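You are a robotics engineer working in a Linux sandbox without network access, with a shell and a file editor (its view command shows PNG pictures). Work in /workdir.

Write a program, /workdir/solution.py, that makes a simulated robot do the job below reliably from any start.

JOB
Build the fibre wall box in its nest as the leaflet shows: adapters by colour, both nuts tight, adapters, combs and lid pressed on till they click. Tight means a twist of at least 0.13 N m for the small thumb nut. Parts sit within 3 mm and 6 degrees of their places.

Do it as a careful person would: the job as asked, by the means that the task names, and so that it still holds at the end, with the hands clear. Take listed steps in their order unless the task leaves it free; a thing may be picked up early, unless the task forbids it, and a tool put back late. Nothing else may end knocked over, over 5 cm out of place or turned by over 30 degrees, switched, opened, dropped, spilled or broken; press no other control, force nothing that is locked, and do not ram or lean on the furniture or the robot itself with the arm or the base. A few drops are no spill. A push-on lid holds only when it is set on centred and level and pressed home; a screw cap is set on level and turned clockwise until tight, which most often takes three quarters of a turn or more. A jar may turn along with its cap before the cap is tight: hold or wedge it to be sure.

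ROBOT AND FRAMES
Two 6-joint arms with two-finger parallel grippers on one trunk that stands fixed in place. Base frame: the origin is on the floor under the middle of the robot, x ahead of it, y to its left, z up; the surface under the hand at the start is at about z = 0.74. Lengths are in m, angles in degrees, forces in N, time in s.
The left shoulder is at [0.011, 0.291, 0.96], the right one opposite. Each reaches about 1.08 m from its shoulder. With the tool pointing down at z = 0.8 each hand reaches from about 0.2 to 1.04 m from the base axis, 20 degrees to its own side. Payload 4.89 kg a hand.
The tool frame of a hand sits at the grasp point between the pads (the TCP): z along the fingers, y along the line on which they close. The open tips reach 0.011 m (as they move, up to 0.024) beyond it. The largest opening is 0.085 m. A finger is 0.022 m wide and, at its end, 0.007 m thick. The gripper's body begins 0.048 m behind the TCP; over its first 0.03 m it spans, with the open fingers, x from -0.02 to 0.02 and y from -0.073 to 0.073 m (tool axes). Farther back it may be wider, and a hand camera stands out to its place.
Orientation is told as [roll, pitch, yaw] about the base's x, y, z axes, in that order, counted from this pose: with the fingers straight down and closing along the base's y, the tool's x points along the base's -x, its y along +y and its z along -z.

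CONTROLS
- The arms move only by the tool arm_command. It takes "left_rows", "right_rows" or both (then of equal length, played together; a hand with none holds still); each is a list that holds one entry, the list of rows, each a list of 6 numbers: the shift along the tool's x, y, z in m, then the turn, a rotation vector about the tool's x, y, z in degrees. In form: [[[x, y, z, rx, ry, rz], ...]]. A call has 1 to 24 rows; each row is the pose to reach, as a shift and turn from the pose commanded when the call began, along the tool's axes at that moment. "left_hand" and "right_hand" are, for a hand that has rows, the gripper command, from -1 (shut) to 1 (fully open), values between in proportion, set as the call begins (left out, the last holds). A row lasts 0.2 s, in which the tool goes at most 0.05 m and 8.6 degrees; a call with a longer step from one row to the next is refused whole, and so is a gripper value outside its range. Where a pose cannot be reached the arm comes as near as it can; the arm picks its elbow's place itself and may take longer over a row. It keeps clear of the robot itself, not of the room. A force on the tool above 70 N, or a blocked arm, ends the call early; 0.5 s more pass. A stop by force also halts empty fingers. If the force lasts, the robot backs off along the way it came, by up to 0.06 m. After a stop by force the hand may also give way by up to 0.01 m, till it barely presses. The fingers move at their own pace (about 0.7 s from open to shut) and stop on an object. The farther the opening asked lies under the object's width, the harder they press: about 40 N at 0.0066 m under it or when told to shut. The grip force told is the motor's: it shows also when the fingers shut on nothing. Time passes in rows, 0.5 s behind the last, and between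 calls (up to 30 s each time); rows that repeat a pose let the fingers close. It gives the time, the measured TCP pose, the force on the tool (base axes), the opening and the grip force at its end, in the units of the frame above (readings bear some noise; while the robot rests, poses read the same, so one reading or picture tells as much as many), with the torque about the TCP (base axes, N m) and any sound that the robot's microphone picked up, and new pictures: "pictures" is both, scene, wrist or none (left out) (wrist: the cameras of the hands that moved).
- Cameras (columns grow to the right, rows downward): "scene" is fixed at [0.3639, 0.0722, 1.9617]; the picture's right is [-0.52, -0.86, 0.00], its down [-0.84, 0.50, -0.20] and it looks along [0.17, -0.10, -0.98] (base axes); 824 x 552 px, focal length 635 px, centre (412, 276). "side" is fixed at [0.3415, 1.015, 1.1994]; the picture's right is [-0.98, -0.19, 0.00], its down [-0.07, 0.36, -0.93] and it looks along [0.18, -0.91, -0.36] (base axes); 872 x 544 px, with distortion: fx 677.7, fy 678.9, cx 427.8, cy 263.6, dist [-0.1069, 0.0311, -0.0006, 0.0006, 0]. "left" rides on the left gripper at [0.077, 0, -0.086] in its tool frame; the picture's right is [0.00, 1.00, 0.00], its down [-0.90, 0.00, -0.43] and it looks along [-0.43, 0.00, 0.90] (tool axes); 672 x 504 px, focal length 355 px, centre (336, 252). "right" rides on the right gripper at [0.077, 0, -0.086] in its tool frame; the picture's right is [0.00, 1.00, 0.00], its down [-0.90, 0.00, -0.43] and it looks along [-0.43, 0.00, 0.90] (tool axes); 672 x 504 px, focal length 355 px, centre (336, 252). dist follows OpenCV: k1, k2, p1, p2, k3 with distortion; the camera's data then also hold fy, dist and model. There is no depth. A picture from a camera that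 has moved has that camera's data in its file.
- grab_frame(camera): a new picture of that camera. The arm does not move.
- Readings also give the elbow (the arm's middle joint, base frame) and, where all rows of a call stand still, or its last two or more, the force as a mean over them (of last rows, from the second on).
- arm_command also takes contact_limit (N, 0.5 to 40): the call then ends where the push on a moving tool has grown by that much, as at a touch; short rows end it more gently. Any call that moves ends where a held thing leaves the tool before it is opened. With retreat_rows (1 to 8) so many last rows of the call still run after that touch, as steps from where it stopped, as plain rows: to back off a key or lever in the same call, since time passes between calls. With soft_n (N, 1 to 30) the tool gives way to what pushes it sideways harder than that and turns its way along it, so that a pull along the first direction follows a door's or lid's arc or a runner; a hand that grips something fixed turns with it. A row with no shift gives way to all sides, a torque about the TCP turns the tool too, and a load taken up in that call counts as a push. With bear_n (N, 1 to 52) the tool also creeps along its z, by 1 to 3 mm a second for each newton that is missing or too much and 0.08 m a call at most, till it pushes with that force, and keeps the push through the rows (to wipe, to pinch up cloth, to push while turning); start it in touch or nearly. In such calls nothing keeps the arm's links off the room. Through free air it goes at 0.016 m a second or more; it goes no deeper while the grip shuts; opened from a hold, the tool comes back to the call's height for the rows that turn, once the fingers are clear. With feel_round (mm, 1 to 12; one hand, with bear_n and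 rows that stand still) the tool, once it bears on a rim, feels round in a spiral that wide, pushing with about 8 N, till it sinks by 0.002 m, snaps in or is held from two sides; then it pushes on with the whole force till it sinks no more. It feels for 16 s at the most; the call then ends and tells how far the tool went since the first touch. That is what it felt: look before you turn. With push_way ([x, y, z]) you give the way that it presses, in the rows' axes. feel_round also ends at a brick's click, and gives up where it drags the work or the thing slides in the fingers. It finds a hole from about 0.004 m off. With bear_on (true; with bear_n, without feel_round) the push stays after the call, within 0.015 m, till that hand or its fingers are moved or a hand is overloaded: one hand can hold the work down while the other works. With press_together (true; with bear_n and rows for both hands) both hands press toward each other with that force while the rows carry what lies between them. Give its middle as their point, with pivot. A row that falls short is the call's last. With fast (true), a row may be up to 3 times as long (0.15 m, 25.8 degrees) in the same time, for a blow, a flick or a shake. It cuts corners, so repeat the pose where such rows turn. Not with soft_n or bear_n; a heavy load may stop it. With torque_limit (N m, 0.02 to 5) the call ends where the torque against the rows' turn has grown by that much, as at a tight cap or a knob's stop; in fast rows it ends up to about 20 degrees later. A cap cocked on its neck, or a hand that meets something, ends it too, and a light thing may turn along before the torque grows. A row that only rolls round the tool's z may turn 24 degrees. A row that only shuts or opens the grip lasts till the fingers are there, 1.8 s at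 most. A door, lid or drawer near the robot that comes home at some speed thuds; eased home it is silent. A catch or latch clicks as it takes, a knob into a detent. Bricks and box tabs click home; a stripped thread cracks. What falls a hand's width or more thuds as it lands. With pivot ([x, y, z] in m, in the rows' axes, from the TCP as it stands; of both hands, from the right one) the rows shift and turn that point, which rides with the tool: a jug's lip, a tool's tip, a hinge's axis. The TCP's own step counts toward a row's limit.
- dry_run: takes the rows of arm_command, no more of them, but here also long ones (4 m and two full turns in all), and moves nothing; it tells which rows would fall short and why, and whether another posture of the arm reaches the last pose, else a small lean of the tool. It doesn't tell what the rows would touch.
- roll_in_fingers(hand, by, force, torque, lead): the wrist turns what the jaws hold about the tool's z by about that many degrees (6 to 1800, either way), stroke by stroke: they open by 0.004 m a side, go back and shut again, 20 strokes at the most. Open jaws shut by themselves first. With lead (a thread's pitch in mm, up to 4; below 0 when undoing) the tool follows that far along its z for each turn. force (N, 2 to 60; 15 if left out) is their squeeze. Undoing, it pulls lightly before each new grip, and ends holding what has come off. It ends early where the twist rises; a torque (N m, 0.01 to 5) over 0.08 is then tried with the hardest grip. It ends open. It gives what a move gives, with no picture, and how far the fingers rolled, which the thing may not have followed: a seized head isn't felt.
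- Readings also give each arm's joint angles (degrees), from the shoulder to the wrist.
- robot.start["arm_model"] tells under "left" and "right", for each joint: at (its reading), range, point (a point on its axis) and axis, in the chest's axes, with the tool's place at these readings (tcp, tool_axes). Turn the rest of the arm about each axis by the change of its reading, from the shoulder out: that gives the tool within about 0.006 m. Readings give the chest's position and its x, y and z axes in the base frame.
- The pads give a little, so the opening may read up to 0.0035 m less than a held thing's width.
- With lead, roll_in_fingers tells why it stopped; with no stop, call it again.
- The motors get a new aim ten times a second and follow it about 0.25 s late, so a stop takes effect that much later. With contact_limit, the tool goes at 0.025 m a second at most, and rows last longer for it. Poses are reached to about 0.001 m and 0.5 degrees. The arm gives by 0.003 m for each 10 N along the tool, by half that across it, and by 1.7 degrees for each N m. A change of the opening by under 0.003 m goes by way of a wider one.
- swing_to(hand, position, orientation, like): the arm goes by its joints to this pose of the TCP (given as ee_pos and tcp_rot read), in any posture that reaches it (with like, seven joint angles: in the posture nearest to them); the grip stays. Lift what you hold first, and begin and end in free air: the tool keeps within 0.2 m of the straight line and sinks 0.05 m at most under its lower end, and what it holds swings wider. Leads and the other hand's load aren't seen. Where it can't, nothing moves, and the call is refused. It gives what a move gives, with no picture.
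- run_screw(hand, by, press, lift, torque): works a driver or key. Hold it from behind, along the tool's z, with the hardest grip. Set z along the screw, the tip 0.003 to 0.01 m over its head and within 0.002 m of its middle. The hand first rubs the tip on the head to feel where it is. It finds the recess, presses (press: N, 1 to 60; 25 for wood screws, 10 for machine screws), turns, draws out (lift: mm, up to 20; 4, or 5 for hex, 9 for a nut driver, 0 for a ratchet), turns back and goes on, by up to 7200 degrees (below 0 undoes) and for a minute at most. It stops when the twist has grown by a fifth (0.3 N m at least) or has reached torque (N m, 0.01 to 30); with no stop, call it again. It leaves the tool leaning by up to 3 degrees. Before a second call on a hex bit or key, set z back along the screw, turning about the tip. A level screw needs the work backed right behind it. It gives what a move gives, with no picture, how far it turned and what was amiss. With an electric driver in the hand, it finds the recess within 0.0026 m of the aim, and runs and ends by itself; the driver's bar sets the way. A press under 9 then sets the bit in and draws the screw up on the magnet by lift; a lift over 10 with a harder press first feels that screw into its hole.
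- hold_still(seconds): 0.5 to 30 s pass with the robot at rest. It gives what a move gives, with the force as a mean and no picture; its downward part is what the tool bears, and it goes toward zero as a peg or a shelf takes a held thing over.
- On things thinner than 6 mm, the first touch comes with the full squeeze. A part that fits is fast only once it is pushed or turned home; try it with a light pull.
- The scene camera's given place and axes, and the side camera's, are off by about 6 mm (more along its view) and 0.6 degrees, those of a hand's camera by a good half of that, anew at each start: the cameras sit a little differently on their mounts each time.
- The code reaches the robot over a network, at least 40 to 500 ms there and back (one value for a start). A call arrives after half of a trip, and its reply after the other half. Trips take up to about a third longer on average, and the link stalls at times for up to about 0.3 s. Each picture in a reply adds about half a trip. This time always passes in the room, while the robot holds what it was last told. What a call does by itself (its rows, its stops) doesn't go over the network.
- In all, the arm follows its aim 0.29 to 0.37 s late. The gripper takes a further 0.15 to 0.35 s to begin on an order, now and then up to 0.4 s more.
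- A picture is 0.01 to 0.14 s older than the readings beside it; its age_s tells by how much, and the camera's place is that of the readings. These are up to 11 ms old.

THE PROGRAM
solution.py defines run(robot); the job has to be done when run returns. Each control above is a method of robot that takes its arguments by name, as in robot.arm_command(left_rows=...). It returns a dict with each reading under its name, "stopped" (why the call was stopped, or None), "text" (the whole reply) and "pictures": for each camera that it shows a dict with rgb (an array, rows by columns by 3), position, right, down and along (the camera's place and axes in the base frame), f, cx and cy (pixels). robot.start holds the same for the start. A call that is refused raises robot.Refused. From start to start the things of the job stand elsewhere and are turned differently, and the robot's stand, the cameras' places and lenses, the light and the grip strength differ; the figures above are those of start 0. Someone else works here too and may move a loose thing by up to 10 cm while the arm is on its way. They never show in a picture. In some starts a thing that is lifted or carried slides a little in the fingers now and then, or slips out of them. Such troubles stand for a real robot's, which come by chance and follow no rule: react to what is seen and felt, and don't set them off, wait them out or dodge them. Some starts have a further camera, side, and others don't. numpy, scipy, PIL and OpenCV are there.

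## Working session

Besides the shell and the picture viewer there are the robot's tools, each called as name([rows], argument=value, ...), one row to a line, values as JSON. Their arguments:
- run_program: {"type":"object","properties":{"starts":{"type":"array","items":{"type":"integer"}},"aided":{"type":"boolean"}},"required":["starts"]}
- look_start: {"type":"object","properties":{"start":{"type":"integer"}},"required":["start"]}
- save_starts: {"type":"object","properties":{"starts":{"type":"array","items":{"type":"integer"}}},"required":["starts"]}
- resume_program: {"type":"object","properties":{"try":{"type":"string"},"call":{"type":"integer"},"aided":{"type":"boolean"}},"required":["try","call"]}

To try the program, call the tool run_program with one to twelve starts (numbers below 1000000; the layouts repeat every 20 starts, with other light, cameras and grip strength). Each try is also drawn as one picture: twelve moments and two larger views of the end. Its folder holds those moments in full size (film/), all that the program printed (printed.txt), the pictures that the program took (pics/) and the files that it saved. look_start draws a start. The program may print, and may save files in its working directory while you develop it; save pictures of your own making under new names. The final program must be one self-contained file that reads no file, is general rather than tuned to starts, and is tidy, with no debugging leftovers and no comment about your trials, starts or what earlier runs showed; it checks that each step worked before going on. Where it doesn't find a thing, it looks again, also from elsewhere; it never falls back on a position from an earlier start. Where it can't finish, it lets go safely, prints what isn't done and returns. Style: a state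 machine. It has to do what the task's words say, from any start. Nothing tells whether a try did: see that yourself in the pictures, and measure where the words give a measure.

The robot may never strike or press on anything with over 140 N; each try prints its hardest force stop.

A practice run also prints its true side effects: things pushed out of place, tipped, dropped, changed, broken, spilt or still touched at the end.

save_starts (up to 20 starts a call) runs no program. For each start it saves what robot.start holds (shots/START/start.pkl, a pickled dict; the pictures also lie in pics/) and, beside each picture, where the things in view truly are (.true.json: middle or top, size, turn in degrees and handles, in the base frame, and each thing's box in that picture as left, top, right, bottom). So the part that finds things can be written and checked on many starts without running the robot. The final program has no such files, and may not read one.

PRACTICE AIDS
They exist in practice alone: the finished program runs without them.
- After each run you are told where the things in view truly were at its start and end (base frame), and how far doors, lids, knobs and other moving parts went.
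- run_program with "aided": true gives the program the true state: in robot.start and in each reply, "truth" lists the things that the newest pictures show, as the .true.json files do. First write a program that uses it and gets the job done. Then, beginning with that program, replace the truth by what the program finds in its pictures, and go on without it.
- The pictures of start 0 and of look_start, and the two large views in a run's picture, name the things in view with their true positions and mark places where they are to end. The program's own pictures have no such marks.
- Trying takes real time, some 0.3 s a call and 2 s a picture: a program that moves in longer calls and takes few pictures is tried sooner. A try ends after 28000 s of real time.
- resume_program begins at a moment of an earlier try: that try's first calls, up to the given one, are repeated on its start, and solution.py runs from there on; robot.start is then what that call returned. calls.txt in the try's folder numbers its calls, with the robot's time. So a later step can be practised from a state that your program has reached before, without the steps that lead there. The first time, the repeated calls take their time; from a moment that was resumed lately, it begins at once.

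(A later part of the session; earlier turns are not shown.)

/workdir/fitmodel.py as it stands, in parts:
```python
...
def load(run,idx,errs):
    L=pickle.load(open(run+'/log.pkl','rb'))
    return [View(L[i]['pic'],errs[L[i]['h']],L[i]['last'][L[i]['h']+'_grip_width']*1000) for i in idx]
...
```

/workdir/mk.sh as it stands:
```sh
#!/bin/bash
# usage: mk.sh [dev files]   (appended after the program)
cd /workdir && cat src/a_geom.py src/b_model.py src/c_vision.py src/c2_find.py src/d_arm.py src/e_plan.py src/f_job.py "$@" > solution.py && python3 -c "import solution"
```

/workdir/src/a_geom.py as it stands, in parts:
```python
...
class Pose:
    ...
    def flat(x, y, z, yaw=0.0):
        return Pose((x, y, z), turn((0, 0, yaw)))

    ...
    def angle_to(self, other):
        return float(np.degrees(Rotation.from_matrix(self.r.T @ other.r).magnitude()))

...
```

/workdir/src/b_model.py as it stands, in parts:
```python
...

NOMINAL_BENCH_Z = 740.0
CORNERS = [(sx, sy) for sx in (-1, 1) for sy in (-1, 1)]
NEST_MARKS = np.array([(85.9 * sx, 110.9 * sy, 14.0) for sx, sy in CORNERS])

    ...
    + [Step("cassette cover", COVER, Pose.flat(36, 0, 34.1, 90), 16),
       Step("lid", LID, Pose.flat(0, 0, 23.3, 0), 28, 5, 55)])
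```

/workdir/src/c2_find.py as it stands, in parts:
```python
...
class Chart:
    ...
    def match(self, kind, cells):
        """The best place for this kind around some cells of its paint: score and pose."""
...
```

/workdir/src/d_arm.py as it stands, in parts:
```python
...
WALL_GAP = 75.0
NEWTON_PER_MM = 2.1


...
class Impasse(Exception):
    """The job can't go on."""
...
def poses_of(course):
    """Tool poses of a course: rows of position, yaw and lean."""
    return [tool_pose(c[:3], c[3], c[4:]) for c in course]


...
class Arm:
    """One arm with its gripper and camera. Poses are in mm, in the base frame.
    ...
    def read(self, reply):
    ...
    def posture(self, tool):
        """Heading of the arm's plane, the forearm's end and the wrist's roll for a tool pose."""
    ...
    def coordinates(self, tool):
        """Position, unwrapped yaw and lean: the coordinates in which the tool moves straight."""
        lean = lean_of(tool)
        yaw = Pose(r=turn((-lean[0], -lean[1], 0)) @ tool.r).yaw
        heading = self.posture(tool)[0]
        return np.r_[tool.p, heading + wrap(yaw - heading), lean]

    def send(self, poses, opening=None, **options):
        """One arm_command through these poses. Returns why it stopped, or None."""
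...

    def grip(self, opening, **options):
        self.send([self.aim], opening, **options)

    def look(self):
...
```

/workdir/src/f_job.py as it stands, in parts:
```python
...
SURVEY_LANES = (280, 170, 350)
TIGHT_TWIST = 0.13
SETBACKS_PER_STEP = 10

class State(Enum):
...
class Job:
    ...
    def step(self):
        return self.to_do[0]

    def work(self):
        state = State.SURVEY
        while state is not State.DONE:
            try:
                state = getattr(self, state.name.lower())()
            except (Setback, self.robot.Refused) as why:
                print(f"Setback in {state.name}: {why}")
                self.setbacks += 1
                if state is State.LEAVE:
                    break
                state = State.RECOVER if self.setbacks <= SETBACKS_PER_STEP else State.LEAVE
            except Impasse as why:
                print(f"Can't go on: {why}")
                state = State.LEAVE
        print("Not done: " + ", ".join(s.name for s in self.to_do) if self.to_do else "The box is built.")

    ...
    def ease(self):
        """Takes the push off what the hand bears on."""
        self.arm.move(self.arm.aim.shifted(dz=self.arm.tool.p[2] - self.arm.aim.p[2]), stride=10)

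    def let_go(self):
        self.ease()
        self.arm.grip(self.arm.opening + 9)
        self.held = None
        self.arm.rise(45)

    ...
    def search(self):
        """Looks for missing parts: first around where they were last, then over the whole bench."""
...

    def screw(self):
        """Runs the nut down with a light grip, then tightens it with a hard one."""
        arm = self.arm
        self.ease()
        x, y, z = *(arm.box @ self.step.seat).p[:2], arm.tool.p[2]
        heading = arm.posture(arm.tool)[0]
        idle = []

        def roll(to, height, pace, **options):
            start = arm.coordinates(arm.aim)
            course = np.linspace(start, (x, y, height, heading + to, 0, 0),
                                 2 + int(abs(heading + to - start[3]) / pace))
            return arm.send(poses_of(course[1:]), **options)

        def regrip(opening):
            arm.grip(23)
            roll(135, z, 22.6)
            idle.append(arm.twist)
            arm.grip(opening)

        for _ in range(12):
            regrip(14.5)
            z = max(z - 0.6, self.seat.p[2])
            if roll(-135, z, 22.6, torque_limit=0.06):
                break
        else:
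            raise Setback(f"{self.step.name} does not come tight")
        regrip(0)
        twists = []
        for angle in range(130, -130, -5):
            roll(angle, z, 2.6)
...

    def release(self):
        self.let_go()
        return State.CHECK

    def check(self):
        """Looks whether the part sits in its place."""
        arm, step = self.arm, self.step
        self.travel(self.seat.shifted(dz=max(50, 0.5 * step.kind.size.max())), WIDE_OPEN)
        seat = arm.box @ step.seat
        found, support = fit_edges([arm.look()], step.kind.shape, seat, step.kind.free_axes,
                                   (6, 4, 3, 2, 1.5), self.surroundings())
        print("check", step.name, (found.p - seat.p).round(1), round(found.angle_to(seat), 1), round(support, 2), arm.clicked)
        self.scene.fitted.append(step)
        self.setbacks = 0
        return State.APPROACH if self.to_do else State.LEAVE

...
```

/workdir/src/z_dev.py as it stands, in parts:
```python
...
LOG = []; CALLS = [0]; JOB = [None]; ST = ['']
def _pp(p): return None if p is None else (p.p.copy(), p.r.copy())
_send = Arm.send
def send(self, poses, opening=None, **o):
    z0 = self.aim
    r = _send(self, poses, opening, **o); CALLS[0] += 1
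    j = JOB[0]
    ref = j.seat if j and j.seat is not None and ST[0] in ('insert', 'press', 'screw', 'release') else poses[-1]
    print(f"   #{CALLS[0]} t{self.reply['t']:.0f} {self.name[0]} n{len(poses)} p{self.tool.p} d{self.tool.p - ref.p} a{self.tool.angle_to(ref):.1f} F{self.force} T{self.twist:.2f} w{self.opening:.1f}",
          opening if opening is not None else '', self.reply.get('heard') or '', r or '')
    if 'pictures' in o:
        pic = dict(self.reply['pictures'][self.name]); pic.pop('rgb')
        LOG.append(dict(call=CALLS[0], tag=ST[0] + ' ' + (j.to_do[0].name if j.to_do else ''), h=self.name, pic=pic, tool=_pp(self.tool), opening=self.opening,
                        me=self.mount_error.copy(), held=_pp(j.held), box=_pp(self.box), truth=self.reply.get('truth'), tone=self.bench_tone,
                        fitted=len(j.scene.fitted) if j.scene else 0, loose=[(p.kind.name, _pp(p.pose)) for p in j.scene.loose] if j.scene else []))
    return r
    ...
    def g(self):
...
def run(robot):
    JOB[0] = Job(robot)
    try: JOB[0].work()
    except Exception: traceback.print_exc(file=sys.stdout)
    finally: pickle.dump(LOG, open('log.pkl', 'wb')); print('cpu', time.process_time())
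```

run_program(starts=[21,0], aided=true)

```text
start 21: the program ran to its end; ended at 369 s after 172 calls; force stops 0; side effects: none; picture: runs/011_start21/film.png
truly, at the start (base frame, m): cable grommet middle [0.418, -0.209, 0.747], turned 82.0 degrees; cable grommet middle [0.527, -0.151, 0.747], turned -166.0 degrees; fibre spool middle [0.55, -0.061, 0.747], turned 38.0 degrees; fibre spool middle [0.758, -0.463, 0.747], turned 122.0 degrees; splitter module middle [0.764, -0.2, 0.746], turned -163.0 degrees; cable clamp bar middle [0.61, 0.348, 0.744], turned -117.0 degrees; white splice cassette middle [0.873, -0.16, 0.744], turned 89.0 degrees; cassette cover middle [0.844, 0.028, 0.744], turned -89.0 degrees; blue adapter middle [0.678, -0.187, 0.745], turned -106.0 degrees; blue adapter middle [0.631, -0.315, 0.745], turned -145.0 degrees; green adapter middle [0.798, -0.286, 0.745], turned -154.0 degrees; green adapter middle [0.619, -0.264, 0.745], turned -102.0 degrees; small thumb nut middle [0.584, 0.206, 0.746], turned -93.0 degrees; small thumb nut middle [0.467, 0.274, 0.746], turned -1.0 degrees; splice comb middle [0.608, -0.203, 0.745], turned 177.0 degrees; splice comb middle [0.666, -0.381, 0.745], turned 50.0 degrees
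truly, at the end (base frame, m): cable grommet middle [0.418, -0.209, 0.747], turned 82.0 degrees; cable grommet middle [0.527, -0.151, 0.747], turned -166.0 degrees; fibre spool middle [0.55, -0.061, 0.747], turned 38.0 degrees; fibre spool middle [0.758, -0.463, 0.747], turned 122.0 degrees; splitter module middle [0.764, -0.2, 0.746], turned -163.0 degrees; cable clamp bar middle [0.646, 0.055, 0.76], turned 90.0 degrees; white splice cassette middle [0.873, -0.16, 0.744], turned 89.0 degrees; cassette cover middle [0.844, 0.028, 0.744], turned -89.0 degrees; blue adapter middle [0.678, -0.187, 0.745], turned -106.0 degrees; blue adapter middle [0.631, -0.315, 0.745], turned -145.0 degrees; green adapter middle [0.798, -0.286, 0.745], turned -154.0 degrees; green adapter middle [0.619, -0.264, 0.745], turned -102.0 degrees; small thumb nut middle [0.647, 0.025, 0.77], turned -27.0 degrees; small thumb nut middle [0.467, 0.274, 0.746], turned -1.0 degrees; splice comb middle [0.608, -0.203, 0.745], turned 177.0 degrees; splice comb middle [0.666, -0.381, 0.745], turned 50.0 degrees
now the measured one
== z-2.5 pace 10 lim 0.19 yaw 68.0 T -0.02 w 17.3 g 24.4 True None
   #157 t308 l n1 p[646.8  25.6 792.1] d[ 0.8  0.4 -1.9] a44.8 F[-0.2  0.1 -0. ] T-0.03 w23.4 23  
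   #158 t309 l n1 p[646.8  25.6 792.1] d[ 0.8  0.4 -1.9] a46.7 F[ 0.4  0.2 -0.2] T0.01 w23.4   
   #159 t310 l n1 p[646.7  25.6 792.1] d[ 0.7  0.4 -1.9] a46.7 F[-0.1  0.   0.1] T0.04 w17.4 0  
   #160 t314 l n8 p[647.   25.6 791.4] d[ 1.   0.4 -2.6] a23.1 F[ 1.1 -1.   0.2] T0.12 w17.7   
== z-2.5 pace 10 lim 0.22 yaw 0.1 T 0.12 w 17.7 g 24.6 False None
   #161 t315 l n1 p[646.9  25.6 791.5] d[ 0.9  0.4 -2.5] a23.0 F[ 0.1 -0.2  0.1] T0.02 w22.9 23  
   #162 t316 l n1 p[646.7  25.5 794.6] d[0.7 0.3 0.6] a23.0 F[0.5 0.3 0.5] T0.01 w22.9   
== 0.15 ['t: 330.4', 'left_tcp_rot: [0.0, -0.2, -43.5]', 'left_wrist_force: [0.0, -0.6, -0.7]', 'left_mean force: [0.2, -0.13, -0.2]', 'left_torque: [0.0, -0.02, -0.06]', 'left_grip_width: 0.0274', 'left_grip_force: 0.0', 'fingers rolled: 17.0', 'strokes: 2', 'stopped: the twist at the wrist rose to the torque asked for']
== 0.2 ['t: 345.1', 'left_tcp_rot: [-0.1, -0.2, -76.8]', 'left_wrist_force: [0.3, 0.0, -0.7]', 'left_mean force: [-0.12, -0.04, 0.15]', 'left_torque: [-0.04, 0.0, 0.01]', 'left_grip_width: 0.0274', 'left_grip_force: 0.0', 'fingers rolled: 28.0', 'strokes: 2', 'stopped: the twist at the wrist rose to the torque asked for']
== 0.25 ['t: 354.1', 'left_tcp_rot: [0.1, -0.2, -166.5]', 'left_wrist_force: [-0.2, 1.0, -0.3]', 'left_mean force: [0.01, -0.33, 0.26]', 'left_torque: [0.0, -0.01, -0.02]', 'left_grip_width: 0.0269', 'left_grip_force: 0.1', 'fingers rolled: 90.0', 'strokes: 2']
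RELEASE thumb nut 1
   #163 t355 l n1 p[647.7  25.8 794.7] d[1.7 0.6 0.7] a166.6 F[-0.  -0.2  0.2] T0.04 w26.9   
   #164 t356 l n1 p[647.6  25.8 794.7] d[1.6 0.6 0.7] a166.6 F[-0.1 -0.1  0.3] T0.01 w36.9 35.9  
   #165 t358 l n3 p[646.1  25.3 840.1] d[ 0.1  0.1 46.1] a166.6 F[-0.4 -0.6 -0.2] T0.02 w36.9   
CHECK thumb nut 1
   #166 t363 l n24 p[645.7  24.7 842.9] d[-0.3 -0.5 -1.1] a0.3 F[-0.6  0.1 -0.6] T0.02 w85.5 85.2  
   #167 t364 l n1 p[645.7  24.7 843.2] d[-0.3 -0.5 -0.8] a0.4 F[-0.9 -0.7  0.1] T0.00 w85.5 85.2  
   #168 t365 l n1 p[645.7  24.7 843.2] d[-0.3 -0.5 -0.8] a0.4 F[-0.3 -0.1 -0.5] T0.01 w85.5   
     fit check d[-0.1  0.8  0. ] a0.0 s0.76
check thumb nut 1 [-0.1  0.8  0. ] 0.0 0.76 False
LEAVE 
   #169 t369 l n14 p[ 438.5  430.3 1018.2] d[-1.5  0.3 -1.8] a0.5 F[-0.5 -0.3 -0.1] T0.03 w85.5 85.2  
The box is built.
cpu 19.131212076

start 0: the program ran to its end; ended at 351 s after 167 calls; force stops 0; side effects: none; picture: runs/011_start0/film.png
truly, at the start (base frame, m): cable grommet middle [0.388, -0.058, 0.747], turned 78.0 degrees; cable grommet middle [0.535, -0.247, 0.747], turned -106.0 degrees; fibre spool middle [0.472, -0.027, 0.747], turned 103.0 degrees; fibre spool middle [0.534, -0.411, 0.747], turned 31.0 degrees; splitter module middle [0.725, -0.373, 0.746], turned 86.0 degrees; cable clamp bar middle [0.451, 0.081, 0.744], turned 140.0 degrees; white splice cassette middle [0.878, -0.335, 0.744], turned -95.0 degrees; cassette cover middle [0.796, -0.051, 0.744], turned -104.0 degrees; blue adapter middle [0.68, -0.187, 0.745], turned -114.0 degrees; blue adapter middle [0.538, -0.173, 0.745], turned 112.0 degrees; green adapter middle [0.531, -0.324, 0.745], turned 179.0 degrees; green adapter middle [0.618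, -0.121, 0.745], turned -59.0 degrees; small thumb nut middle [0.644, 0.393, 0.746], turned -126.0 degrees; small thumb nut middle [0.418, 0.411, 0.746], turned 50.0 degrees; splice comb middle [0.443, -0.185, 0.745], turned -41.0 degrees; splice comb middle [0.602, -0.362, 0.745], turned -165.0 degrees
truly, at the end (base frame, m): cable grommet middle [0.388, -0.058, 0.747], turned 78.0 degrees; cable grommet middle [0.535, -0.247, 0.747], turned -106.0 degrees; fibre spool middle [0.472, -0.027, 0.747], turned 103.0 degrees; fibre spool middle [0.534, -0.411, 0.747], turned 31.0 degrees; splitter module middle [0.725, -0.373, 0.746], turned 86.0 degrees; cable clamp bar middle [0.596, 0.104, 0.76], turned 90.0 degrees; white splice cassette middle [0.878, -0.335, 0.744], turned -95.0 degrees; cassette cover middle [0.796, -0.051, 0.744], turned -104.0 degrees; blue adapter middle [0.68, -0.187, 0.745], turned -114.0 degrees; blue adapter middle [0.538, -0.173, 0.745], turned 112.0 degrees; green adapter middle [0.531, -0.324, 0.745], turned 179.0 degrees; green adapter middle [0.618, -0.121, 0.745], turned -59.0 degrees; small thumb nut middle [0.597, 0.075, 0.77], turned -156.0 degrees; small thumb nut middle [0.418, 0.411, 0.746], turned 50.0 degrees; splice comb middle [0.443, -0.185, 0.745], turned -41.0 degrees; splice comb middle [0.602, -0.362, 0.745], turned -165.0 degrees
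g 39.5 True None
   #153 t293 l n1 p[596.8  74.6 788.9] d[ 0.1  0.1 -2.8] a39.8 F[0.  0.1 0.1] T0.01 w23.9 23  
   #154 t294 l n1 p[596.8  74.6 788.9] d[ 0.1  0.1 -2.8] a49.5 F[ 0.5  0.3 -0.2] T-0.04 w23.9   
   #155 t295 l n1 p[596.8  74.7 789. ] d[ 0.1  0.2 -2.7] a49.6 F[-0.2  0.2  0.4] T-0.03 w18.0 0  
   #156 t296 l n7 p[596.8  74.7 788.9] d[ 0.1  0.2 -2.8] a36.9 F[-0.7 -0.6 -0.4] T-0.12 w17.5   stopped in row 3 (left hand): the torque grew by the amount asked; the commanded pose is now the measured one
== z-2.5 pace 10 lim 0.22 yaw 57.7 T -0.12 w 17.5 g 39.7 True None
   #157 t298 l n1 p[596.8  74.7 789. ] d[ 0.1  0.2 -2.7] a38.0 F[ 0.1  0.  -0. ] T0.02 w23.5 23  
   #158 t299 l n3 p[596.7  74.5 791.7] d[ 0.  0. -0.] a20.0 F[ 0.4  0.1 -0.1] T-0.04 w23.5   
== 0.15 ['t: 312.6', 'left_tcp_rot: [0.0, -0.2, -22.3]', 'left_wrist_force: [0.0, -0.2, -0.2]', 'left_mean force: [0.05, -0.05, -0.01]', 'left_torque: [-0.01, -0.01, -0.04]', 'left_grip_width: 0.0266', 'left_grip_force: 0.0', 'fingers rolled: 0.0', 'strokes: 2', 'stopped: the twist at the wrist rose to the torque asked for']
== 0.2 ['t: 326.3', 'left_tcp_rot: [0.0, -0.2, -25.5]', 'left_wrist_force: [0.4, -1.0, -0.7]', 'left_mean force: [0.09, 0.06, 0.0]', 'left_torque: [-0.01, 0.0, -0.01]', 'left_grip_width: 0.0266', 'left_grip_force: 0.0', 'fingers rolled: 0.0', 'strokes: 2', 'stopped: the twist at the wrist rose to the torque asked for']
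== 0.25 ['t: 340.0', 'left_tcp_rot: [0.0, -0.2, -28.9]', 'left_wrist_force: [-0.2, -0.6, 0.4]', 'left_mean force: [0.04, -0.04, 0.14]', 'left_torque: [0.04, -0.02, 0.0]', 'left_grip_width: 0.0269', 'left_grip_force: 0.0', 'fingers rolled: 0.0', 'strokes: 2', 'stopped: the twist at the wrist rose to the torque asked for']
RELEASE thumb nut 1
   #159 t341 l n1 p[596.7  75.  791.7] d[ 0.   0.5 -0. ] a29.0 F[ 0.3 -0.   0. ] T0.01 w26.9   
   #160 t342 l n1 p[596.7  75.  791.7] d[ 0.   0.5 -0. ] a29.0 F[-0.   0.3 -0.1] T-0.01 w37.0 35.9  
   #161 t344 l n3 p[596.3  75.2 836.4] d[-0.4  0.7 44.7] a29.0 F[ 0.   0.5 -0.1] T0.01 w37.0   
CHECK thumb nut 1
   #162 t346 l n7 p[596.8  75.3 841.6] d[ 0.1  0.8 -0.1] a0.4 F[-0.5 -0.6 -0.7] T-0.02 w85.4 85.2  
   #163 t347 l n1 p[596.8  75.3 841.6] d[ 0.1  0.8 -0.1] a0.3 F[ 0. -0. -0.] T-0.02 w85.4   
     fit check d[0.5 0.2 0. ] a0.0 s0.83
check thumb nut 1 [0.5 0.2 0. ] 0.0 0.83 False
LEAVE 
   #164 t350 l n13 p[ 438.2  428.9 1019.7] d[-1.8 -1.1 -0.3] a0.3 F[ 0.2  0.2 -0.4] T-0.05 w85.4 85.2  
The box is built.
cpu 18.46033912
```

```bash
cd /workdir; for s in 21 0; do grep "^==" runs/011_start$s/printed.txt | cut -c1-100; done; python3 - <<'E'
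import pickle
for s in (21,0):
    L=pickle.load(open(f'runs/011_start{s}/log.pkl','rb'))
    print([t for t in (L[-1]['truth']['things'] if isinstance(L[-1]['truth'],dict) else L[-1]['truth']) if 'nut' in t['name']])
E
```

```text
== light yaw 135.1 T -0.01 w 18.1 g 7.6 False None
== light yaw 135.2 T 0.05 w 17.0 g 7.0 False None
== light yaw 134.9 T 0.01 w 17.3 g 7.0 False None
== light yaw 135.3 T 0.02 w 17.2 g 7.7 False None
== light yaw 135.2 T -0.02 w 17.3 g 7.4 False None
== light yaw 135.0 T -0.01 w 17.8 g 7.4 False None
== light yaw 135.1 T -0.01 w 17.5 g 7.0 False None
== light yaw 135.1 T -0.04 w 17.5 g 7.3 False None
== light yaw 135.2 T 0.04 w 17.9 g 7.1 False None
== z0.0 pace 3 lim 0.13 yaw 58.6 T -0.11 w 17.4 g 24.8 True None
== z0.0 pace 3 lim 0.16 yaw 51.6 T -0.11 w 17.6 g 25.0 True None
== z0.0 pace 3 lim 0.19 yaw 44.5 T 0.0 w 17.6 g 25.1 True None
== z0.0 pace 3 lim 0.22 yaw 0.4 T 0.09 w 18.1 g 24.8 False None
== z0.0 pace 10 lim 0.19 yaw 41.8 T -0.1 w 17.6 g 24.3 True None
== z0.0 pace 10 lim 0.22 yaw 0.2 T 0.1 w 17.8 g 24.9 False None
== z-2.5 pace 3 lim 0.13 yaw 69.4 T 0.0 w 17.8 g 24.8 True None
== z-2.5 pace 3 lim 0.16 yaw 68.8 T -0.05 w 17.3 g 25.0 True None
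== z-2.5 pace 3 lim 0.19 yaw 41.1 T -0.04 w 17.7 g 24.6 True None
== z-2.5 pace 3 lim 0.22 yaw 0.3 T 0.11 w 18.2 g 24.4 False None
== z-2.5 pace 10 lim 0.19 yaw 68.0 T -0.02 w 17.3 g 24.4 True None
== z-2.5 pace 10 lim 0.22 yaw 0.1 T 0.12 w 17.7 g 24.6 False None
== 0.15 ['t: 330.4', 'left_tcp_rot: [0.0, -0.2, -43.5]', 'left_wrist_force: [0.0, -0.6, -0.7]', 'lef
== 0.2 ['t: 345.1', 'left_tcp_rot: [-0.1, -0.2, -76.8]', 'left_wrist_force: [0.3, 0.0, -0.7]', 'left
== 0.25 ['t: 354.1', 'left_tcp_rot: [0.1, -0.2, -166.5]', 'left_wrist_force: [-0.2, 1.0, -0.3]', 'le
== light yaw 135.0 T -0.04 w 18.0 g 15.6 False None
== light yaw 134.9 T 0.0 w 18.0 g 15.8 False None
== light yaw 134.8 T 0.01 w 17.9 g 15.3 False None
== light yaw 135.1 T 0.02 w 17.7 g 15.5 False None
== light yaw 134.8 T 0.0 w 17.7 g 14.8 False None
== light yaw 134.9 T 0.0 w 17.9 g 15.5 False None
== light yaw 135.1 T 0.01 w 17.8 g 15.3 False None
== light yaw 134.9 T 0.0 w 18.0 g 15.2 False None
== light yaw 135.1 T 0.04 w 18.1 g 15.6 False None
== z0.0 pace 3 lim 0.13 yaw 67.8 T -0.06 w 17.9 g 39.5 True None
== z0.0 pace 3 lim 0.16 yaw 65.1 T -0.16 w 17.9 g 39.6 True None
== z0.0 pace 3 lim 0.19 yaw 66.9 T -0.12 w 17.8 g 39.8 True None
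== z0.0 pace 3 lim 0.22 yaw 67.8 T -0.13 w 17.3 g 39.5 True None
== z0.0 pace 10 lim 0.19 yaw 66.3 T -0.21 w 17.5 g 39.8 True None
== z0.0 pace 10 lim 0.22 yaw 62.1 T -0.23 w 17.2 g 40.1 True None
== z-2.5 pace 3 lim 0.13 yaw 63.1 T -0.25 w 17.7 g 40.3 True None
== z-2.5 pace 3 lim 0.16 yaw 61.9 T -0.19 w 17.3 g 39.8 True None
== z-2.5 pace 3 lim 0.19 yaw 60.5 T -0.08 w 17.0 g 39.8 True None
== z-2.5 pace 3 lim 0.22 yaw 59.2 T -0.1 w 17.6 g 39.3 True None
== z-2.5 pace 10 lim 0.19 yaw 60.3 T -0.2 w 17.2 g 39.5 True None
== z-2.5 pace 10 lim 0.22 yaw 57.7 T -0.12 w 17.5 g 39.7 True None
== 0.15 ['t: 312.6', 'left_tcp_rot: [0.0, -0.2, -22.3]', 'left_wrist_force: [0.0, -0.2, -0.2]', 'lef
== 0.2 ['t: 326.3', 'left_tcp_rot: [0.0, -0.2, -25.5]', 'left_wrist_force: [0.4, -1.0, -0.7]', 'left
== 0.25 ['t: 340.0', 'left_tcp_rot: [0.0, -0.2, -28.9]', 'left_wrist_force: [-0.2, -0.6, 0.4]', 'lef
[{'name': 'small thumb nut', 'centre': [0.647, 0.025, 0.77], 'size': [0.018, 0.018, 0.012], 'yaw': -27.0, 'tilt': 0, 'foot_top_z': [0.764, 0.776]}, {'name': 'small thumb nut', 'centre': [0.467, 0.274, 0.746], 'size': [0.018, 0.018, 0.012], 'yaw': -1.0, 'tilt': 0, 'foot_top_z': [0.74, 0.752]}]
[{'name': 'small thumb nut', 'centre': [0.597, 0.075, 0.77], 'size': [0.018, 0.018, 0.012], 'yaw': -156.0, 'tilt': 0, 'foot_top_z': [0.764, 0.776]}, {'name': 'small thumb nut', 'centre': [0.418, 0.411, 0.746], 'size': [0.018, 0.018, 0.012], 'yaw': 50.0, 'tilt': 0, 'foot_top_z': [0.74, 0.752]}]
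```

```bash
cd /workdir
python3 - <<'E'
p='src/f_job.py'; s=open(p).read()
a=s.index('    def screw(self):'); b=s.index('    def release(self):')
s=s[:a]+'''    def screw(self):
        """Runs the nut down in long strokes with a light grip, then tightens it to a set twist."""
        arm = self.arm
        self.ease()
        self.held = None
        stud, height = (arm.box @ self.step.seat).p[:2], arm.tool.p[2]
        for _ in range(10):
            arm.grip(NUT_FREE)
            arm.roll(stud, height, 135)
            arm.grip(NUT_HELD_LIGHTLY)
            height = max(height - 0.75 * THREAD_PITCH, self.seat.p[2])
            if arm.roll(stud, height, -135, torque_limit=0.06):
                break
        for twist in NUT_TWISTS:
            arm.grip(NUT_FREE)
            arm.roll(stud, height, 0)
            if arm.tighten(twist):
                print(f"{self.step.name}: tightened to {twist} N m")
                return State.RELEASE
        self.let_go()
        raise Impasse(f"{self.step.name} does not come tight")

'''+s[b:]
s=s.replace("TIGHT_TWIST = 0.13\n","NUT_FREE, NUT_HELD_LIGHTLY = 23.0, 13.5\nNUT_TWISTS = (0.18, 0.16, 0.14)\n")
s=s.replace('''        print("check", step.name, (found.p - seat.p).round(1), round(found.angle_to(seat), 1), round(support, 2), arm.clicked)
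''','''        if support < 0.45 or np.linalg.norm(found.p - seat.p) > 2.5 or found.angle_to(seat) > 5:
            raise Impasse(f"{step.name} does not sit in its place")
''')
s=s.replace('''                if state is State.LEAVE:
                    break
''','''                if state is State.LEAVE:
                    break
''').replace('''                print(f"Can't go on: {why}")
                state = State.LEAVE
''','''                print(f"Can't go on: {why}")
                state = State.DONE if state is State.LEAVE else State.LEAVE
''')
open(p,'w').write(s)
p='src/d_arm.py'; s=open(p).read()
s=s.replace('''    def grip(self, opening, **options):
        self.send([self.aim], opening, **options)
''','''    def grip(self, opening):
        self.send([self.aim], opening)

    def roll(self, axis, height, angle, **options):
        """Turns the upright tool about an axis to this angle from the arm's plane."""
        start = self.coordinates(self.aim)
        yaw = self.posture(self.aim)[0] + angle
        course = np.linspace(start, (*axis, height, yaw, 0, 0), 2 + int(abs(yaw - start[3]) / 23))
        return self.send(poses_of(course[1:]), **options)

    def tighten(self, twist):
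        """Turns the nut between the fingers clockwise. Returns whether this twist was reached."""
        self.read(self.robot.roll_in_fingers(hand=self.name, by=360, force=30, torque=twist,
                                             lead=THREAD_PITCH))
        self.aim = self.tool
        return "torque asked for" in str(self.reply["stopped"])
''').replace("NEWTON_PER_MM = 2.1\n","")
open(p,'w').write(s)
p='src/b_model.py'; s=open(p).read()
s=s.replace("NOMINAL_BENCH_Z = 740.0\n","NOMINAL_BENCH_Z = 740.0\nTHREAD_PITCH = 0.8\n").replace("Pose.flat(0, 0, 23.3, 0), 28, 5, 55","Pose.flat(0, 0, 23.8, 0), 28, 2.0, 50")
open(p,'w').write(s)
p='src/z_dev.py'; s=open(p).read()
s=s.replace("def _pp(p)","""_F = open('dev.txt', 'w'); _print = print
def print(*a, **k):
    _print(*a, file=_F, flush=True)
    if str(a[0]).startswith(('Setback', "Can't", 'Not done', 'The box', 'Traceback')): _print(*[str(x)[:150] for x in a])
_tighten = Arm.tighten
def tighten(self, twist):
    r = _tighten(self, twist); CALLS[0] += 1
    print(f"   #{CALLS[0]} t{self.reply['t']:.0f} tighten", twist, r, self.reply['stopped'], self.reply.get('fingers rolled'), self.reply.get('heard'), self.tool.p); return r
Arm.tighten = tighten
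def _pp(p)""")
s=s.replace("""w{self.opening:.1f}",""","""w{self.opening:.1f} g{self.reply[self.name + '_grip_force']:.0f}",""").replace("r or '')","(r or '')[:90])")
s=s.replace("traceback.print_exc(file=sys.stdout)","print(traceback.format_exc()); _print(traceback.format_exc()[-400:])")
open(p,'w').write(s)
E
./mk.sh src/z_dev.py; rm -f dev.txt
cat > an.py <<'E'
import sys,re,glob,os
for d in sorted(sum([glob.glob('runs/'+a+'*') for a in sys.argv[1:]],[])):
    f=d+'/dev.txt' if os.path.exists(d+'/dev.txt') else d+'/printed.txt'
    T=open(f).read().split('\n'); st='';name=''; out=[]; dur={}; t0=0; ins=[]; sl=[]; ch=[]; ref=None; g=0
    for l in T:
        m=re.match(r'([A-Z_]{4,}) (.*)',l)
        if m:
            if st=='INSERT' and last: ins.append(f"{last[0]:.1f}"+(f"x{n}" if n>1 else '')+('!' if last[1] else ''))
            st,name=m.groups(); n=0; last=None
        m=re.search(r'#(\d+) t(\d+) . n(\d+) p\[(.*?)\] d\[(.*?)\].*F\[(.*?)\]',l)
        if m:
            t=int(m[2]); dur[st]=dur.get(st,0)+t-t0; t0=t
            if st=='INSERT' and (int(m[3])>5): 
                z=float(m[5].split()[-1]); last=(z,'stopped' in l); n+= 1 if (z<8 or 'stopped' in l) else 0
            mg=re.search(r' g(\d+)',l); g=max(g,int(mg[1])) if mg and st=='GRASP' else g
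        m=re.search(r'fit (\S+) d\[(.*?)\] a(\S+) s(\S+)',l)
        if m:
            v=[float(x) for x in m[2].split()]; r=sum(x*x for x in v)**.5
            if m[1]=='slide_seen' and st=='GRASP': ref=r*(1 if v[2]>0 else -1)
            if m[1]=='slide_seen' and st=='CARRY': sl.append(f"{r*(1 if v[2]>0 else -1)-ref:.1f}")
            if m[1]=='check': ch.append((r,float(m[3]),float(m[4])))
        if l.startswith(('Setback',"Can't",'Not done','Traceback','SEARCH','SET_ASIDE')) or 'thud' in l or 'crack' in l or (' tighten 0' in l and 'True' not in l): out.append(f"[{t0}s {name}] {l[:130]}" if not l.startswith(('SEARCH','SET_ASIDE')) else l)
    print('==',d,'t',t0,'grip',g,'built' if 'The box is built.' in T else 'FAILED', 'check max %.1f %.1f min s %.2f'%(max(c[0] for c in ch),max(c[1] for c in ch),min(c[2] for c in ch)) if ch else '')
    if os.environ.get('V'): print('  ins',' '.join(ins)); print('  slide',' '.join(sl)); print('  ',dur)
    print('  ',' | '.join(out))
E
V=1 python3 an.py 009 | cut -c1-400
```

```text
== runs/009_start0 t 888 grip 0 built check max 0.6 0.7 min s 0.67
  ins -0.7 -0.6 -0.2 0.2 0.1 0.3 -0.0 4.5! 4.6! -0.2 1.5 0.6 -0.2 -0.2 0.3 -0.2 1.9
  slide 0.0 -0.4 -0.2 -0.5 0.5 0.2 0.4 0.1 0.3 0.1 -0.6 0.2 0.0 0.0 0.2 -0.1 0.4
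   {'SURVEY': 85, 'APPROACH': 105, 'GRASP': 191, 'CARRY': 82, 'INSERT': 100, 'RELEASE': 68, 'CHECK': 50, 'SCREW': 178, 'SET_ASIDE': 20, 'PRESS': 5, 'LEAVE': 4}
   SET_ASIDE thumb nut 2 | SET_ASIDE spool 2
== runs/009_start21 t 768 grip 0 FAILED check max 1.6 1.0 min s 0.83
  ins -0.5x2 -0.6 0.0 -0.0! 0.1 -0.0 0.1 4.5! -2.6
  slide 0.0 0.0 -0.4 0.5 -0.1 0.1 -0.6 0.0 0.4
   {'SURVEY': 82, 'APPROACH': 83, 'GRASP': 91, 'CARRY': 46, 'INSERT': 52, 'RELEASE': 26, 'CHECK': 17, 'RECOVER': 8, 'SEARCH': 99, 'SCREW': 245, 'SET_ASIDE': 15, 'LEAVE': 4}
   [134s grommet 2] Setback in APPROACH: the grommet is not where it was | SEARCH grommet 2 | [506s thumb nut 1] Setback in SCREW: thumb nut 1 does not come tight | SET_ASIDE thumb nut 1 | [518s thumb nut 1] Setback in APPROACH: what looked like the thumb nut does not fit its shape | SEARCH thumb nut 1 | SEARCH thumb nut 1 | SEARCH thumb nut 1 | SEARCH thumb nut 1 | [749s thumb nut 1] Setback in S
== runs/009_start23 t 1090 grip 0 built check max 1.5 0.4 min s 0.64
  ins -0.6 -0.7x3 -0.1 -0.1 0.0 0.0! 0.0 4.5! 4.6x2! -0.1 2.3 1.7 -0.2 0.1 -0.1 0.1 1.6
  slide -0.5 0.1 0.0 0.0 -0.1 0.1 -1.4 0.6 0.1 -0.6 -0.1 -0.2 0.0 0.1 0.2 -0.6 -0.3
   {'SURVEY': 95, 'APPROACH': 137, 'RECOVER': 3, 'GRASP': 250, 'CARRY': 92, 'INSERT': 147, 'RELEASE': 76, 'CHECK': 56, 'SET_ASIDE': 33, 'SCREW': 192, 'PRESS': 5, 'LEAVE': 4}
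   [110s grommet 1] Setback in APPROACH: the grommet is not where it was | SET_ASIDE grommet 2 | SET_ASIDE splitter | SET_ASIDE cassette cover
== runs/009_start24 t 1179 grip 0 built check max 1.0 0.8 min s 0.76
  ins -0.7 -0.6x3 0.0 0.2 -0.0 -0.1 -0.0 4.8! 4.6! -0.2 1.2 1.8 -0.2 0.1 -0.0 -0.1 2.1
  slide 0.1 0.4 0.1 0.4 0.0 0.2 0.0 -0.2 0.3 0.3 0.0 -0.1 -0.5 -0.1 0.0 0.1 -0.2
   {'SURVEY': 101, 'APPROACH': 138, 'GRASP': 263, 'CARRY': 107, 'INSERT': 133, 'RELEASE': 82, 'CHECK': 65, 'SET_ASIDE': 36, 'SEARCH': 34, 'SCREW': 210, 'PRESS': 6, 'LEAVE': 4}
   SET_ASIDE blue adapter 2 | SEARCH green adapter 2 | SET_ASIDE spool 2 | SET_ASIDE cassette cover
```

```bash
cd /workdir; show(){ awk -v a="^$2" -v n=${3:-1} '$0~a{c++} c==n{print; if(/^CHECK/)exit}' runs/$1/printed.txt | cut -c1-135; }; show 009_start23 "GRASP grommet 2" 2; show 009_start23 "GRASP spool 1"; show 009_start24 "GRASP grommet 2"; show 009_start21 "GRASP grommet 1"
```

```text
GRASP grommet 2
   #83 t195 r n1 p[ 787.1 -293.3  817.5] d[ 0.2 -0.5  0.2] a0.2 F[0.1 0.6 0.2] T0.03 w27.7 26.950000000000003  
   #84 t197 r n3 p[ 786.7 -292.   792.8] d[-0.2  0.8  0.5] a0.2 F[-0.4 -0.3  0.4] T0.04 w27.7   
   #85 t198 r n1 p[ 787.  -293.   792.1] d[ 0.1 -0.2 -0.2] a0.2 F[ 0.1 -0.5 -0.2] T0.01 w27.7   
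   #86 t201 r n9 p[ 787.7 -292.9  766.6] d[ 0.8 -0.1 -0.7] a0.2 F[ 0.3  0.  -0. ] T0.00 w27.7   
   #87 t202 r n1 p[ 787.7 -293.   766.6] d[ 0.8 -0.2 -0.7] a0.4 F[-0.1  0.2  0. ] T0.01 w12.9 0  
   #88 t204 r n1 p[ 787.7 -293.   766.6] d[ 0.8 -0.2 -0.7] a0.4 F[-0.   0.2  0. ] T0.01 w12.9   
     fit grasp d[0.1 0.1 0. ] a0.0 s0.73
     fit slide_seen d[-0. -0. -0.] a0.0 s0.72
  held [ 0.5  0.  26.5] 0.0 0.0
CARRY grommet 2
   #89 t208 r n16 p[663.6 120.3 800.4] d[ 0.3 -1.2 -0.2] a0.2 F[ 0.6 -0.3  0. ] T0.00 w12.9   
   #90 t209 r n1 p[663.8 120.1 800.6] d[ 0.5 -1.4  0. ] a0.2 F[ 0.1 -0.1  0.3] T0.01 w12.9   
     fit slide_seen d[0.  0.1 0.1] a0.0 s0.93
INSERT grommet 2
   #91 t211 r n2 p[663.8 120.9 794. ] d[ 0.5 -0.6 17.4] a0.2 F[-0.4 -0.2 -0.1] T0.01 w12.9   
   #92 t212 r n1 p[663.9 120.9 794. ] d[ 0.6 -0.6 17.4] a0.3 F[ 0.4 -0.1  0.2] T0.02 w12.9   
   #93 t213 r n1 p[662.4 122.8 793.2] d[-0.9  1.3 16.6] a0.3 F[ 0.3 -0.1  0.1] T-0.01 w12.9   
   #94 t215 r n12 p[662.  122.7 789.7] d[-1.3  1.2 13.1] a0.2 F[0.2 0.4 0.7] T-0.04 w12.9   stopped in row 7 (right hand): the force on
   #95 t217 r n2 p[662.  121.5 794.1] d[-1.3 -0.  17.5] a0.2 F[ 0.4 -0.5 -0.5] T-0.02 w12.9   
   #96 t218 r n1 p[664.2 120.6 794. ] d[ 0.9 -0.9 17.4] a0.2 F[-0.4  0.2  1.1] T-0.01 w12.9   
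   #97 t219 r n1 p[664.1 121.7 792.9] d[ 0.8  0.2 16.3] a0.6 F[ 0.5 -0.3 -0.4] T-0.04 w12.9   
   #98 t220 r n1 p[664.1 121.6 793.9] d[ 0.8  0.1 17.3] a0.2 F[ 0.5 -0.3  0.1] T-0.01 w12.9   
   #99 t222 r n12 p[664.5 122.2 788.5] d[ 1.2  0.7 11.9] a0.2 F[0.5 0.6 0.7] T0.03 w12.9   stopped in row 6 (right hand): the force on 
   #100 t224 r n2 p[665.2 122.3 793.6] d[ 1.9  0.8 17. ] a0.2 F[-0.3  0.2 -0.4] T-0.01 w12.9   
   #101 t225 r n1 p[662.6 121.  793.6] d[-0.7 -0.5 17. ] a0.2 F[-0.5  0.5 -0.1] T0.01 w12.9   
   #102 t226 r n1 p[661.5 121.3 793.8] d[-1.8 -0.2 17.2] a0.3 F[0.2 0.1 0.6] T0.02 w12.9   
   #103 t227 r n1 p[662.2 121.3 793.6] d[-1.1 -0.2 17. ] a0.1 F[-0.2  0.5 -0.3] T-0.01 w12.9   
   #104 t230 r n12 p[663.1 122.1 775.9] d[-0.2  0.6 -0.7] a0.2 F[-1.  -1.   4.2] T0.01 w12.9   
RELEASE grommet 2
   #105 t232 r n1 p[663.2 122.1 776. ] d[-0.1  0.6 -0.6] a0.2 F[-0.4  0.2  0.8] T-0.03 w12.9   
   #106 t234 r n1 p[663.1 122.1 776. ] d[-0.2  0.6 -0.6] a0.2 F[-0.1 -0.1  0.2] T0.01 w21.8 21.9  
   #107 t235 r n3 p[662.9 122.2 820.1] d[-0.4  0.7 43.5] a0.2 F[ 0.2  1.1 -0.6] T-0.01 w21.8   
CHECK grommet 2
GRASP spool 1
   #374 t768 r n1 p[599.6 132.3 813.7] d[ 0.5 -0.4  0.7] a0.1 F[-0.2 -0.2 -0.3] T0.00 w58.7 57.9  
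   #375 t770 r n3 p[599.5 132.3 788.6] d[ 0.4 -0.4  0.6] a0.1 F[ 0.3  0.1 -0.5] T0.00 w58.7   
   #376 t771 r n1 p[599.8 131.8 787.4] d[ 0.7 -0.9 -0.6] a0.5 F[ 0.5  0.1 -0.1] T0.00 w58.7   
   #377 t772 r n1 p[598.4 133.1 788.5] d[-0.7  0.4  0.5] a0.1 F[ 0.4  0.8 -0.7] T0.03 w58.7   
   #378 t775 r n9 p[597.  133.  763.3] d[-2.1  0.3  0.3] a0.1 F[-0.1 -0.1  0.2] T-0.03 w58.7   
   #379 t777 r n1 p[597.  133.  763.7] d[-2.1  0.3  0.7] a0.1 F[0.1 0.1 0.3] T-0.01 w43.7 0  
   #380 t778 r n1 p[597.  133.  763.7] d[-2.1  0.3  0.7] a0.1 F[-0.2  0.3  0.2] T0.02 w43.7   
     fit grasp d[-0.   0.2  0. ] a0.0 s0.65
     fit slide_seen d[-0.   0.1  0. ] a0.0 s0.61
  held [ 0.1 -0.  23.6] 0.0 -0.0
CARRY spool 1
   #381 t782 r n11 p[780.9 119.9 823.4] d[-1.9  2.6 -0.3] a0.0 F[-0.2 -0.7  0.2] T-0.03 w43.7   
   #382 t783 r n1 p[780.9 120.  823.5] d[-1.9  2.7 -0.2] a0.0 F[ 0.2 -0.2  0. ] T0.03 w43.7   
     fit slide_seen d[ 0.  -0.2 -0.1] a0.0 s0.76
INSERT spool 1
   #383 t785 r n2 p[783.2 116.7 817.2] d[ 0.4 -0.6 43.5] a0.0 F[ 0.2 -0.3 -0.2] T-0.01 w43.7   
   #384 t786 r n1 p[781.9 116.7 815.7] d[-0.9 -0.6 42. ] a0.0 F[-0.1  0.   0.6] T0.01 w43.7   
   #385 t787 r n1 p[783.  117.8 817.2] d[ 0.2  0.5 43.5] a0.0 F[-0.8  0.6 -0.3] T0.01 w43.7   
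   #386 t793 r n23 p[783.  116.6 776. ] d[ 0.2 -0.7  2.3] a0.0 F[ 0.1  0.3 -0.1] T0.01 w43.7   
   #387 t794 r n4 p[783.5 117.  773.7] d[ 0.7 -0.3  0. ] a0.0 F[-0.9  2.3  2.3] T0.00 w43.7   
RELEASE spool 1
   #388 t796 r n1 p[783.5 116.7 774.4] d[ 0.7 -0.6  0.7] a0.0 F[-0.6  0.7 -1.3] T-0.03 w43.7   
   #389 t797 r n1 p[783.6 116.7 774.7] d[ 0.8 -0.6  1. ] a0.5 F[-0.   0.1  0.1] T0.02 w53.2 52.7  
   #390 t799 r n3 p[784.  116.  819.8] d[ 1.2 -1.3 46.1] a0.5 F[-0.2  0.2  0.4] T-0.03 w53.2   
CHECK spool 1
GRASP grommet 2
   #64 t164 r n1 p[ 632.  -396.9  817.7] d[0.9 0.7 0.2] a0.2 F[-0.4 -0.7 -0.9] T0.00 w27.3 26.950000000000003  
   #65 t166 r n3 p[ 631.5 -395.8  793.3] d[0.4 1.8 0.8] a0.2 F[-0.1  1.2 -0.1] T0.04 w27.3   
   #66 t167 r n1 p[ 630.7 -397.1  792.6] d[-0.4  0.5  0.1] a0.3 F[ 0.4 -0.7 -0.1] T0.01 w27.3   
   #67 t168 r n1 p[ 631.1 -398.   791.2] d[ 0.  -0.4 -1.3] a0.2 F[ 0.4 -0.5  0.4] T0.01 w27.3   
   #68 t171 r n9 p[ 631.3 -398.2  766.5] d[ 0.2 -0.6 -1. ] a0.2 F[-0.2  0.1  0.2] T0.01 w27.3   
   #69 t173 r n1 p[ 631.3 -398.2  766.5] d[ 0.2 -0.6 -1. ] a0.2 F[0.1 0.1 0.2] T-0.01 w13.1 0  
   #70 t174 r n1 p[ 631.3 -398.2  766.5] d[ 0.2 -0.6 -1. ] a0.2 F[ 0.1 -0.1  0.3] T0.03 w13.1   
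     fit grasp d[ 0.4 -0.2  0. ] a0.0 s0.88
     fit slide_seen d[-0.  0. -0.] a0.0 s0.87
  held [-0.   0.  26.2] 0.0 180.0
CARRY grommet 2
   #71 t180 r n21 p[664.   70.5 800.1] d[ 0.  -1.1 -0.4] a0.3 F[0.7 0.7 0.1] T-0.01 w13.1   
   #72 t181 r n1 p[664.1  70.3 800.2] d[ 0.1 -1.3 -0.3] a0.3 F[ 0.1 -0.2 -0.1] T0.01 w13.1   
     fit slide_seen d[0.  0.3 0.2] a0.0 s0.55
INSERT grommet 2
   #73 t183 r n2 p[663.9  71.4 793.1] d[-0.1 -0.2 16.6] a0.3 F[-0.9  0.   0. ] T-0.04 w13.1   
   #74 t185 r n12 p[664.1  70.5 789.4] d[ 0.1 -1.1 12.9] a0.3 F[ 0.   0.7 -0.1] T0.01 w13.1   stopped in row 6 (right hand): the force 
   #75 t187 r n2 p[664.5  71.7 794.4] d[ 0.5  0.1 17.9] a0.3 F[ 0.5 -0.1  0.4] T0.02 w13.1   
   #76 t188 r n1 p[665.2  72.  794.5] d[ 1.2  0.4 18. ] a0.2 F[ 0.2  0.3 -0.6] T-0.01 w13.1   
   #77 t190 r n12 p[664.7  72.5 789.8] d[ 0.7  0.9 13.3] a0.2 F[-0.4 -1.   1.3] T0.00 w13.1   stopped in row 7 (right hand): the force 
   #78 t192 r n2 p[664.8  72.5 792.9] d[ 0.8  0.9 16.4] a0.2 F[0.4 0.1 0. ] T-0.02 w13.1   
   #79 t193 r n1 p[663.1  71.8 792.7] d[-0.9  0.2 16.2] a0.5 F[-0.3  0.   0.1] T0.00 w13.1   
   #80 t194 r n1 p[662.3  71.3 793.9] d[-1.7 -0.3 17.4] a0.2 F[ 0.6 -0.3 -0.6] T0.01 w13.1   
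   #81 t196 r n1 p[663.5  71.8 793.7] d[-0.5  0.2 17.2] a0.3 F[-0.4  0.   0.1] T0.01 w13.1   
   #82 t199 r n12 p[663.9  71.3 775.9] d[-0.1 -0.3 -0.6] a0.3 F[-1.2 -0.4  3.8] T-0.02 w13.1   
RELEASE grommet 2
   #83 t200 r n1 p[664.   71.3 776. ] d[ 0.  -0.3 -0.5] a0.3 F[ 1.  -0.7  0. ] T0.02 w13.1   
   #84 t203 r n1 p[663.9  71.3 776. ] d[-0.1 -0.3 -0.5] a0.3 F[0.  0.  0.1] T0.03 w22.5 22.1  
   #85 t204 r n3 p[664.8  70.9 819.8] d[ 0.8 -0.7 43.3] a0.3 F[ 0.6  0.2 -0.2] T0.01 w22.5   
CHECK grommet 2
GRASP grommet 1
   #44 t100 l n1 p[ 526.2 -149.8  817.5] d[-0.3  0.7  0.5] a0.3 F[0.2 0.3 0.5] T0.02 w27.7 26.950000000000003  
   #45 t102 l n3 p[ 527.6 -148.8  792.2] d[1.1 1.7 0.2] a0.3 F[0.1 0.2 0.4] T0.00 w27.7   
   #46 t102 l n1 p[ 525.9 -150.9  792.4] d[-0.6 -0.4  0.4] a0.2 F[0.5 0.  0.3] T-0.03 w27.7   
   #47 t103 l n1 p[ 527.1 -150.   791.3] d[ 0.6  0.5 -0.7] a0.2 F[-0.5 -0.3 -0.2] T-0.01 w27.7   
   #48 t106 l n9 p[ 527.1 -149.7  765.2] d[ 0.6  0.8 -1.8] a0.2 F[-0.1  0.  -0.2] T0.01 w27.7   
   #49 t107 l n1 p[ 527.2 -149.7  765.2] d[ 0.7  0.8 -1.8] a0.2 F[-0.1  0.3  0.1] T-0.01 w12.9 0  
   #50 t108 l n1 p[ 527.2 -149.7  765.2] d[ 0.7  0.8 -1.8] a0.2 F[-0.1 -0.2 -0.2] T0.00 w12.9   
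     fit grasp d[-0.4 -0.1  0. ] a0.0 s0.42
     fit slide_seen d[-0.2 -0.1 -0.2] a0.0 s0.43
  held [ 0.8  0.  25.4] 0.0 0.0
CARRY grommet 1
   #51 t113 l n19 p[613.5  36.1 798.4] d[ 0.5 -0.1 -0.8] a0.4 F[-0.4  0.1 -0.5] T0.02 w12.9   
   #52 t114 l n1 p[613.4  36.1 798.4] d[ 0.4 -0.1 -0.8] a0.4 F[ 0.   0.  -0.3] T-0.01 w12.9   
     fit slide_seen d[ 0.   0.2 -0.2] a0.0 s0.62
INSERT grommet 1
   #53 t115 l n2 p[613.5  36.2 790.8] d[ 0.5  0.  15.6] a0.4 F[-0.4  0.3 -0.2] T-0.01 w12.9   
   #54 t116 l n1 p[613.7  36.7 791.9] d[ 0.7  0.5 16.7] a0.5 F[0.5 0.2 0.4] T-0.04 w12.9   
   #55 t116 l n1 p[612.8  35.7 792. ] d[-0.2 -0.5 16.8] a0.4 F[ 0.4 -0.1 -0.1] T0.02 w12.9   
   #56 t118 l n12 p[612.2  36.1 788.6] d[-0.8 -0.1 13.4] a0.3 F[-0.2  0.1  1.3] T-0.01 w12.9   stopped in row 6 (left hand): the force 
   #57 t119 l n2 p[612.3  36.2 792. ] d[-0.7  0.  16.8] a0.3 F[ 0.1  0.8 -0.5] T-0.02 w12.9   
   #58 t120 l n1 p[614.4  36.9 791.8] d[ 1.4  0.7 16.6] a0.1 F[ 0.3 -0.4  1.3] T-0.01 w12.9   
   #59 t121 l n1 p[614.1  35.8 792.3] d[ 1.1 -0.4 17.1] a0.2 F[ 1.2 -0.1 -0.5] T0.00 w12.9   
   #60 t124 l n12 p[613.3  36.4 774.7] d[ 0.3  0.2 -0.5] a0.3 F[-0.3  0.4  3.1] T0.01 w12.9   
RELEASE grommet 1
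   #61 t125 l n1 p[613.3  36.4 774.8] d[ 0.3  0.2 -0.4] a0.2 F[-0.1  0.4  1.5] T0.03 w12.9   
   #62 t126 l n1 p[613.3  36.5 774.7] d[ 0.3  0.3 -0.5] a0.2 F[-0.  -0.1  0.3] T0.01 w22.1 21.9  
   #63 t128 l n3 p[613.5  37.7 820.9] d[ 0.5  1.5 45.7] a0.2 F[-0.3  0.2 -0.4] T-0.01 w22.1   
CHECK grommet 1
```

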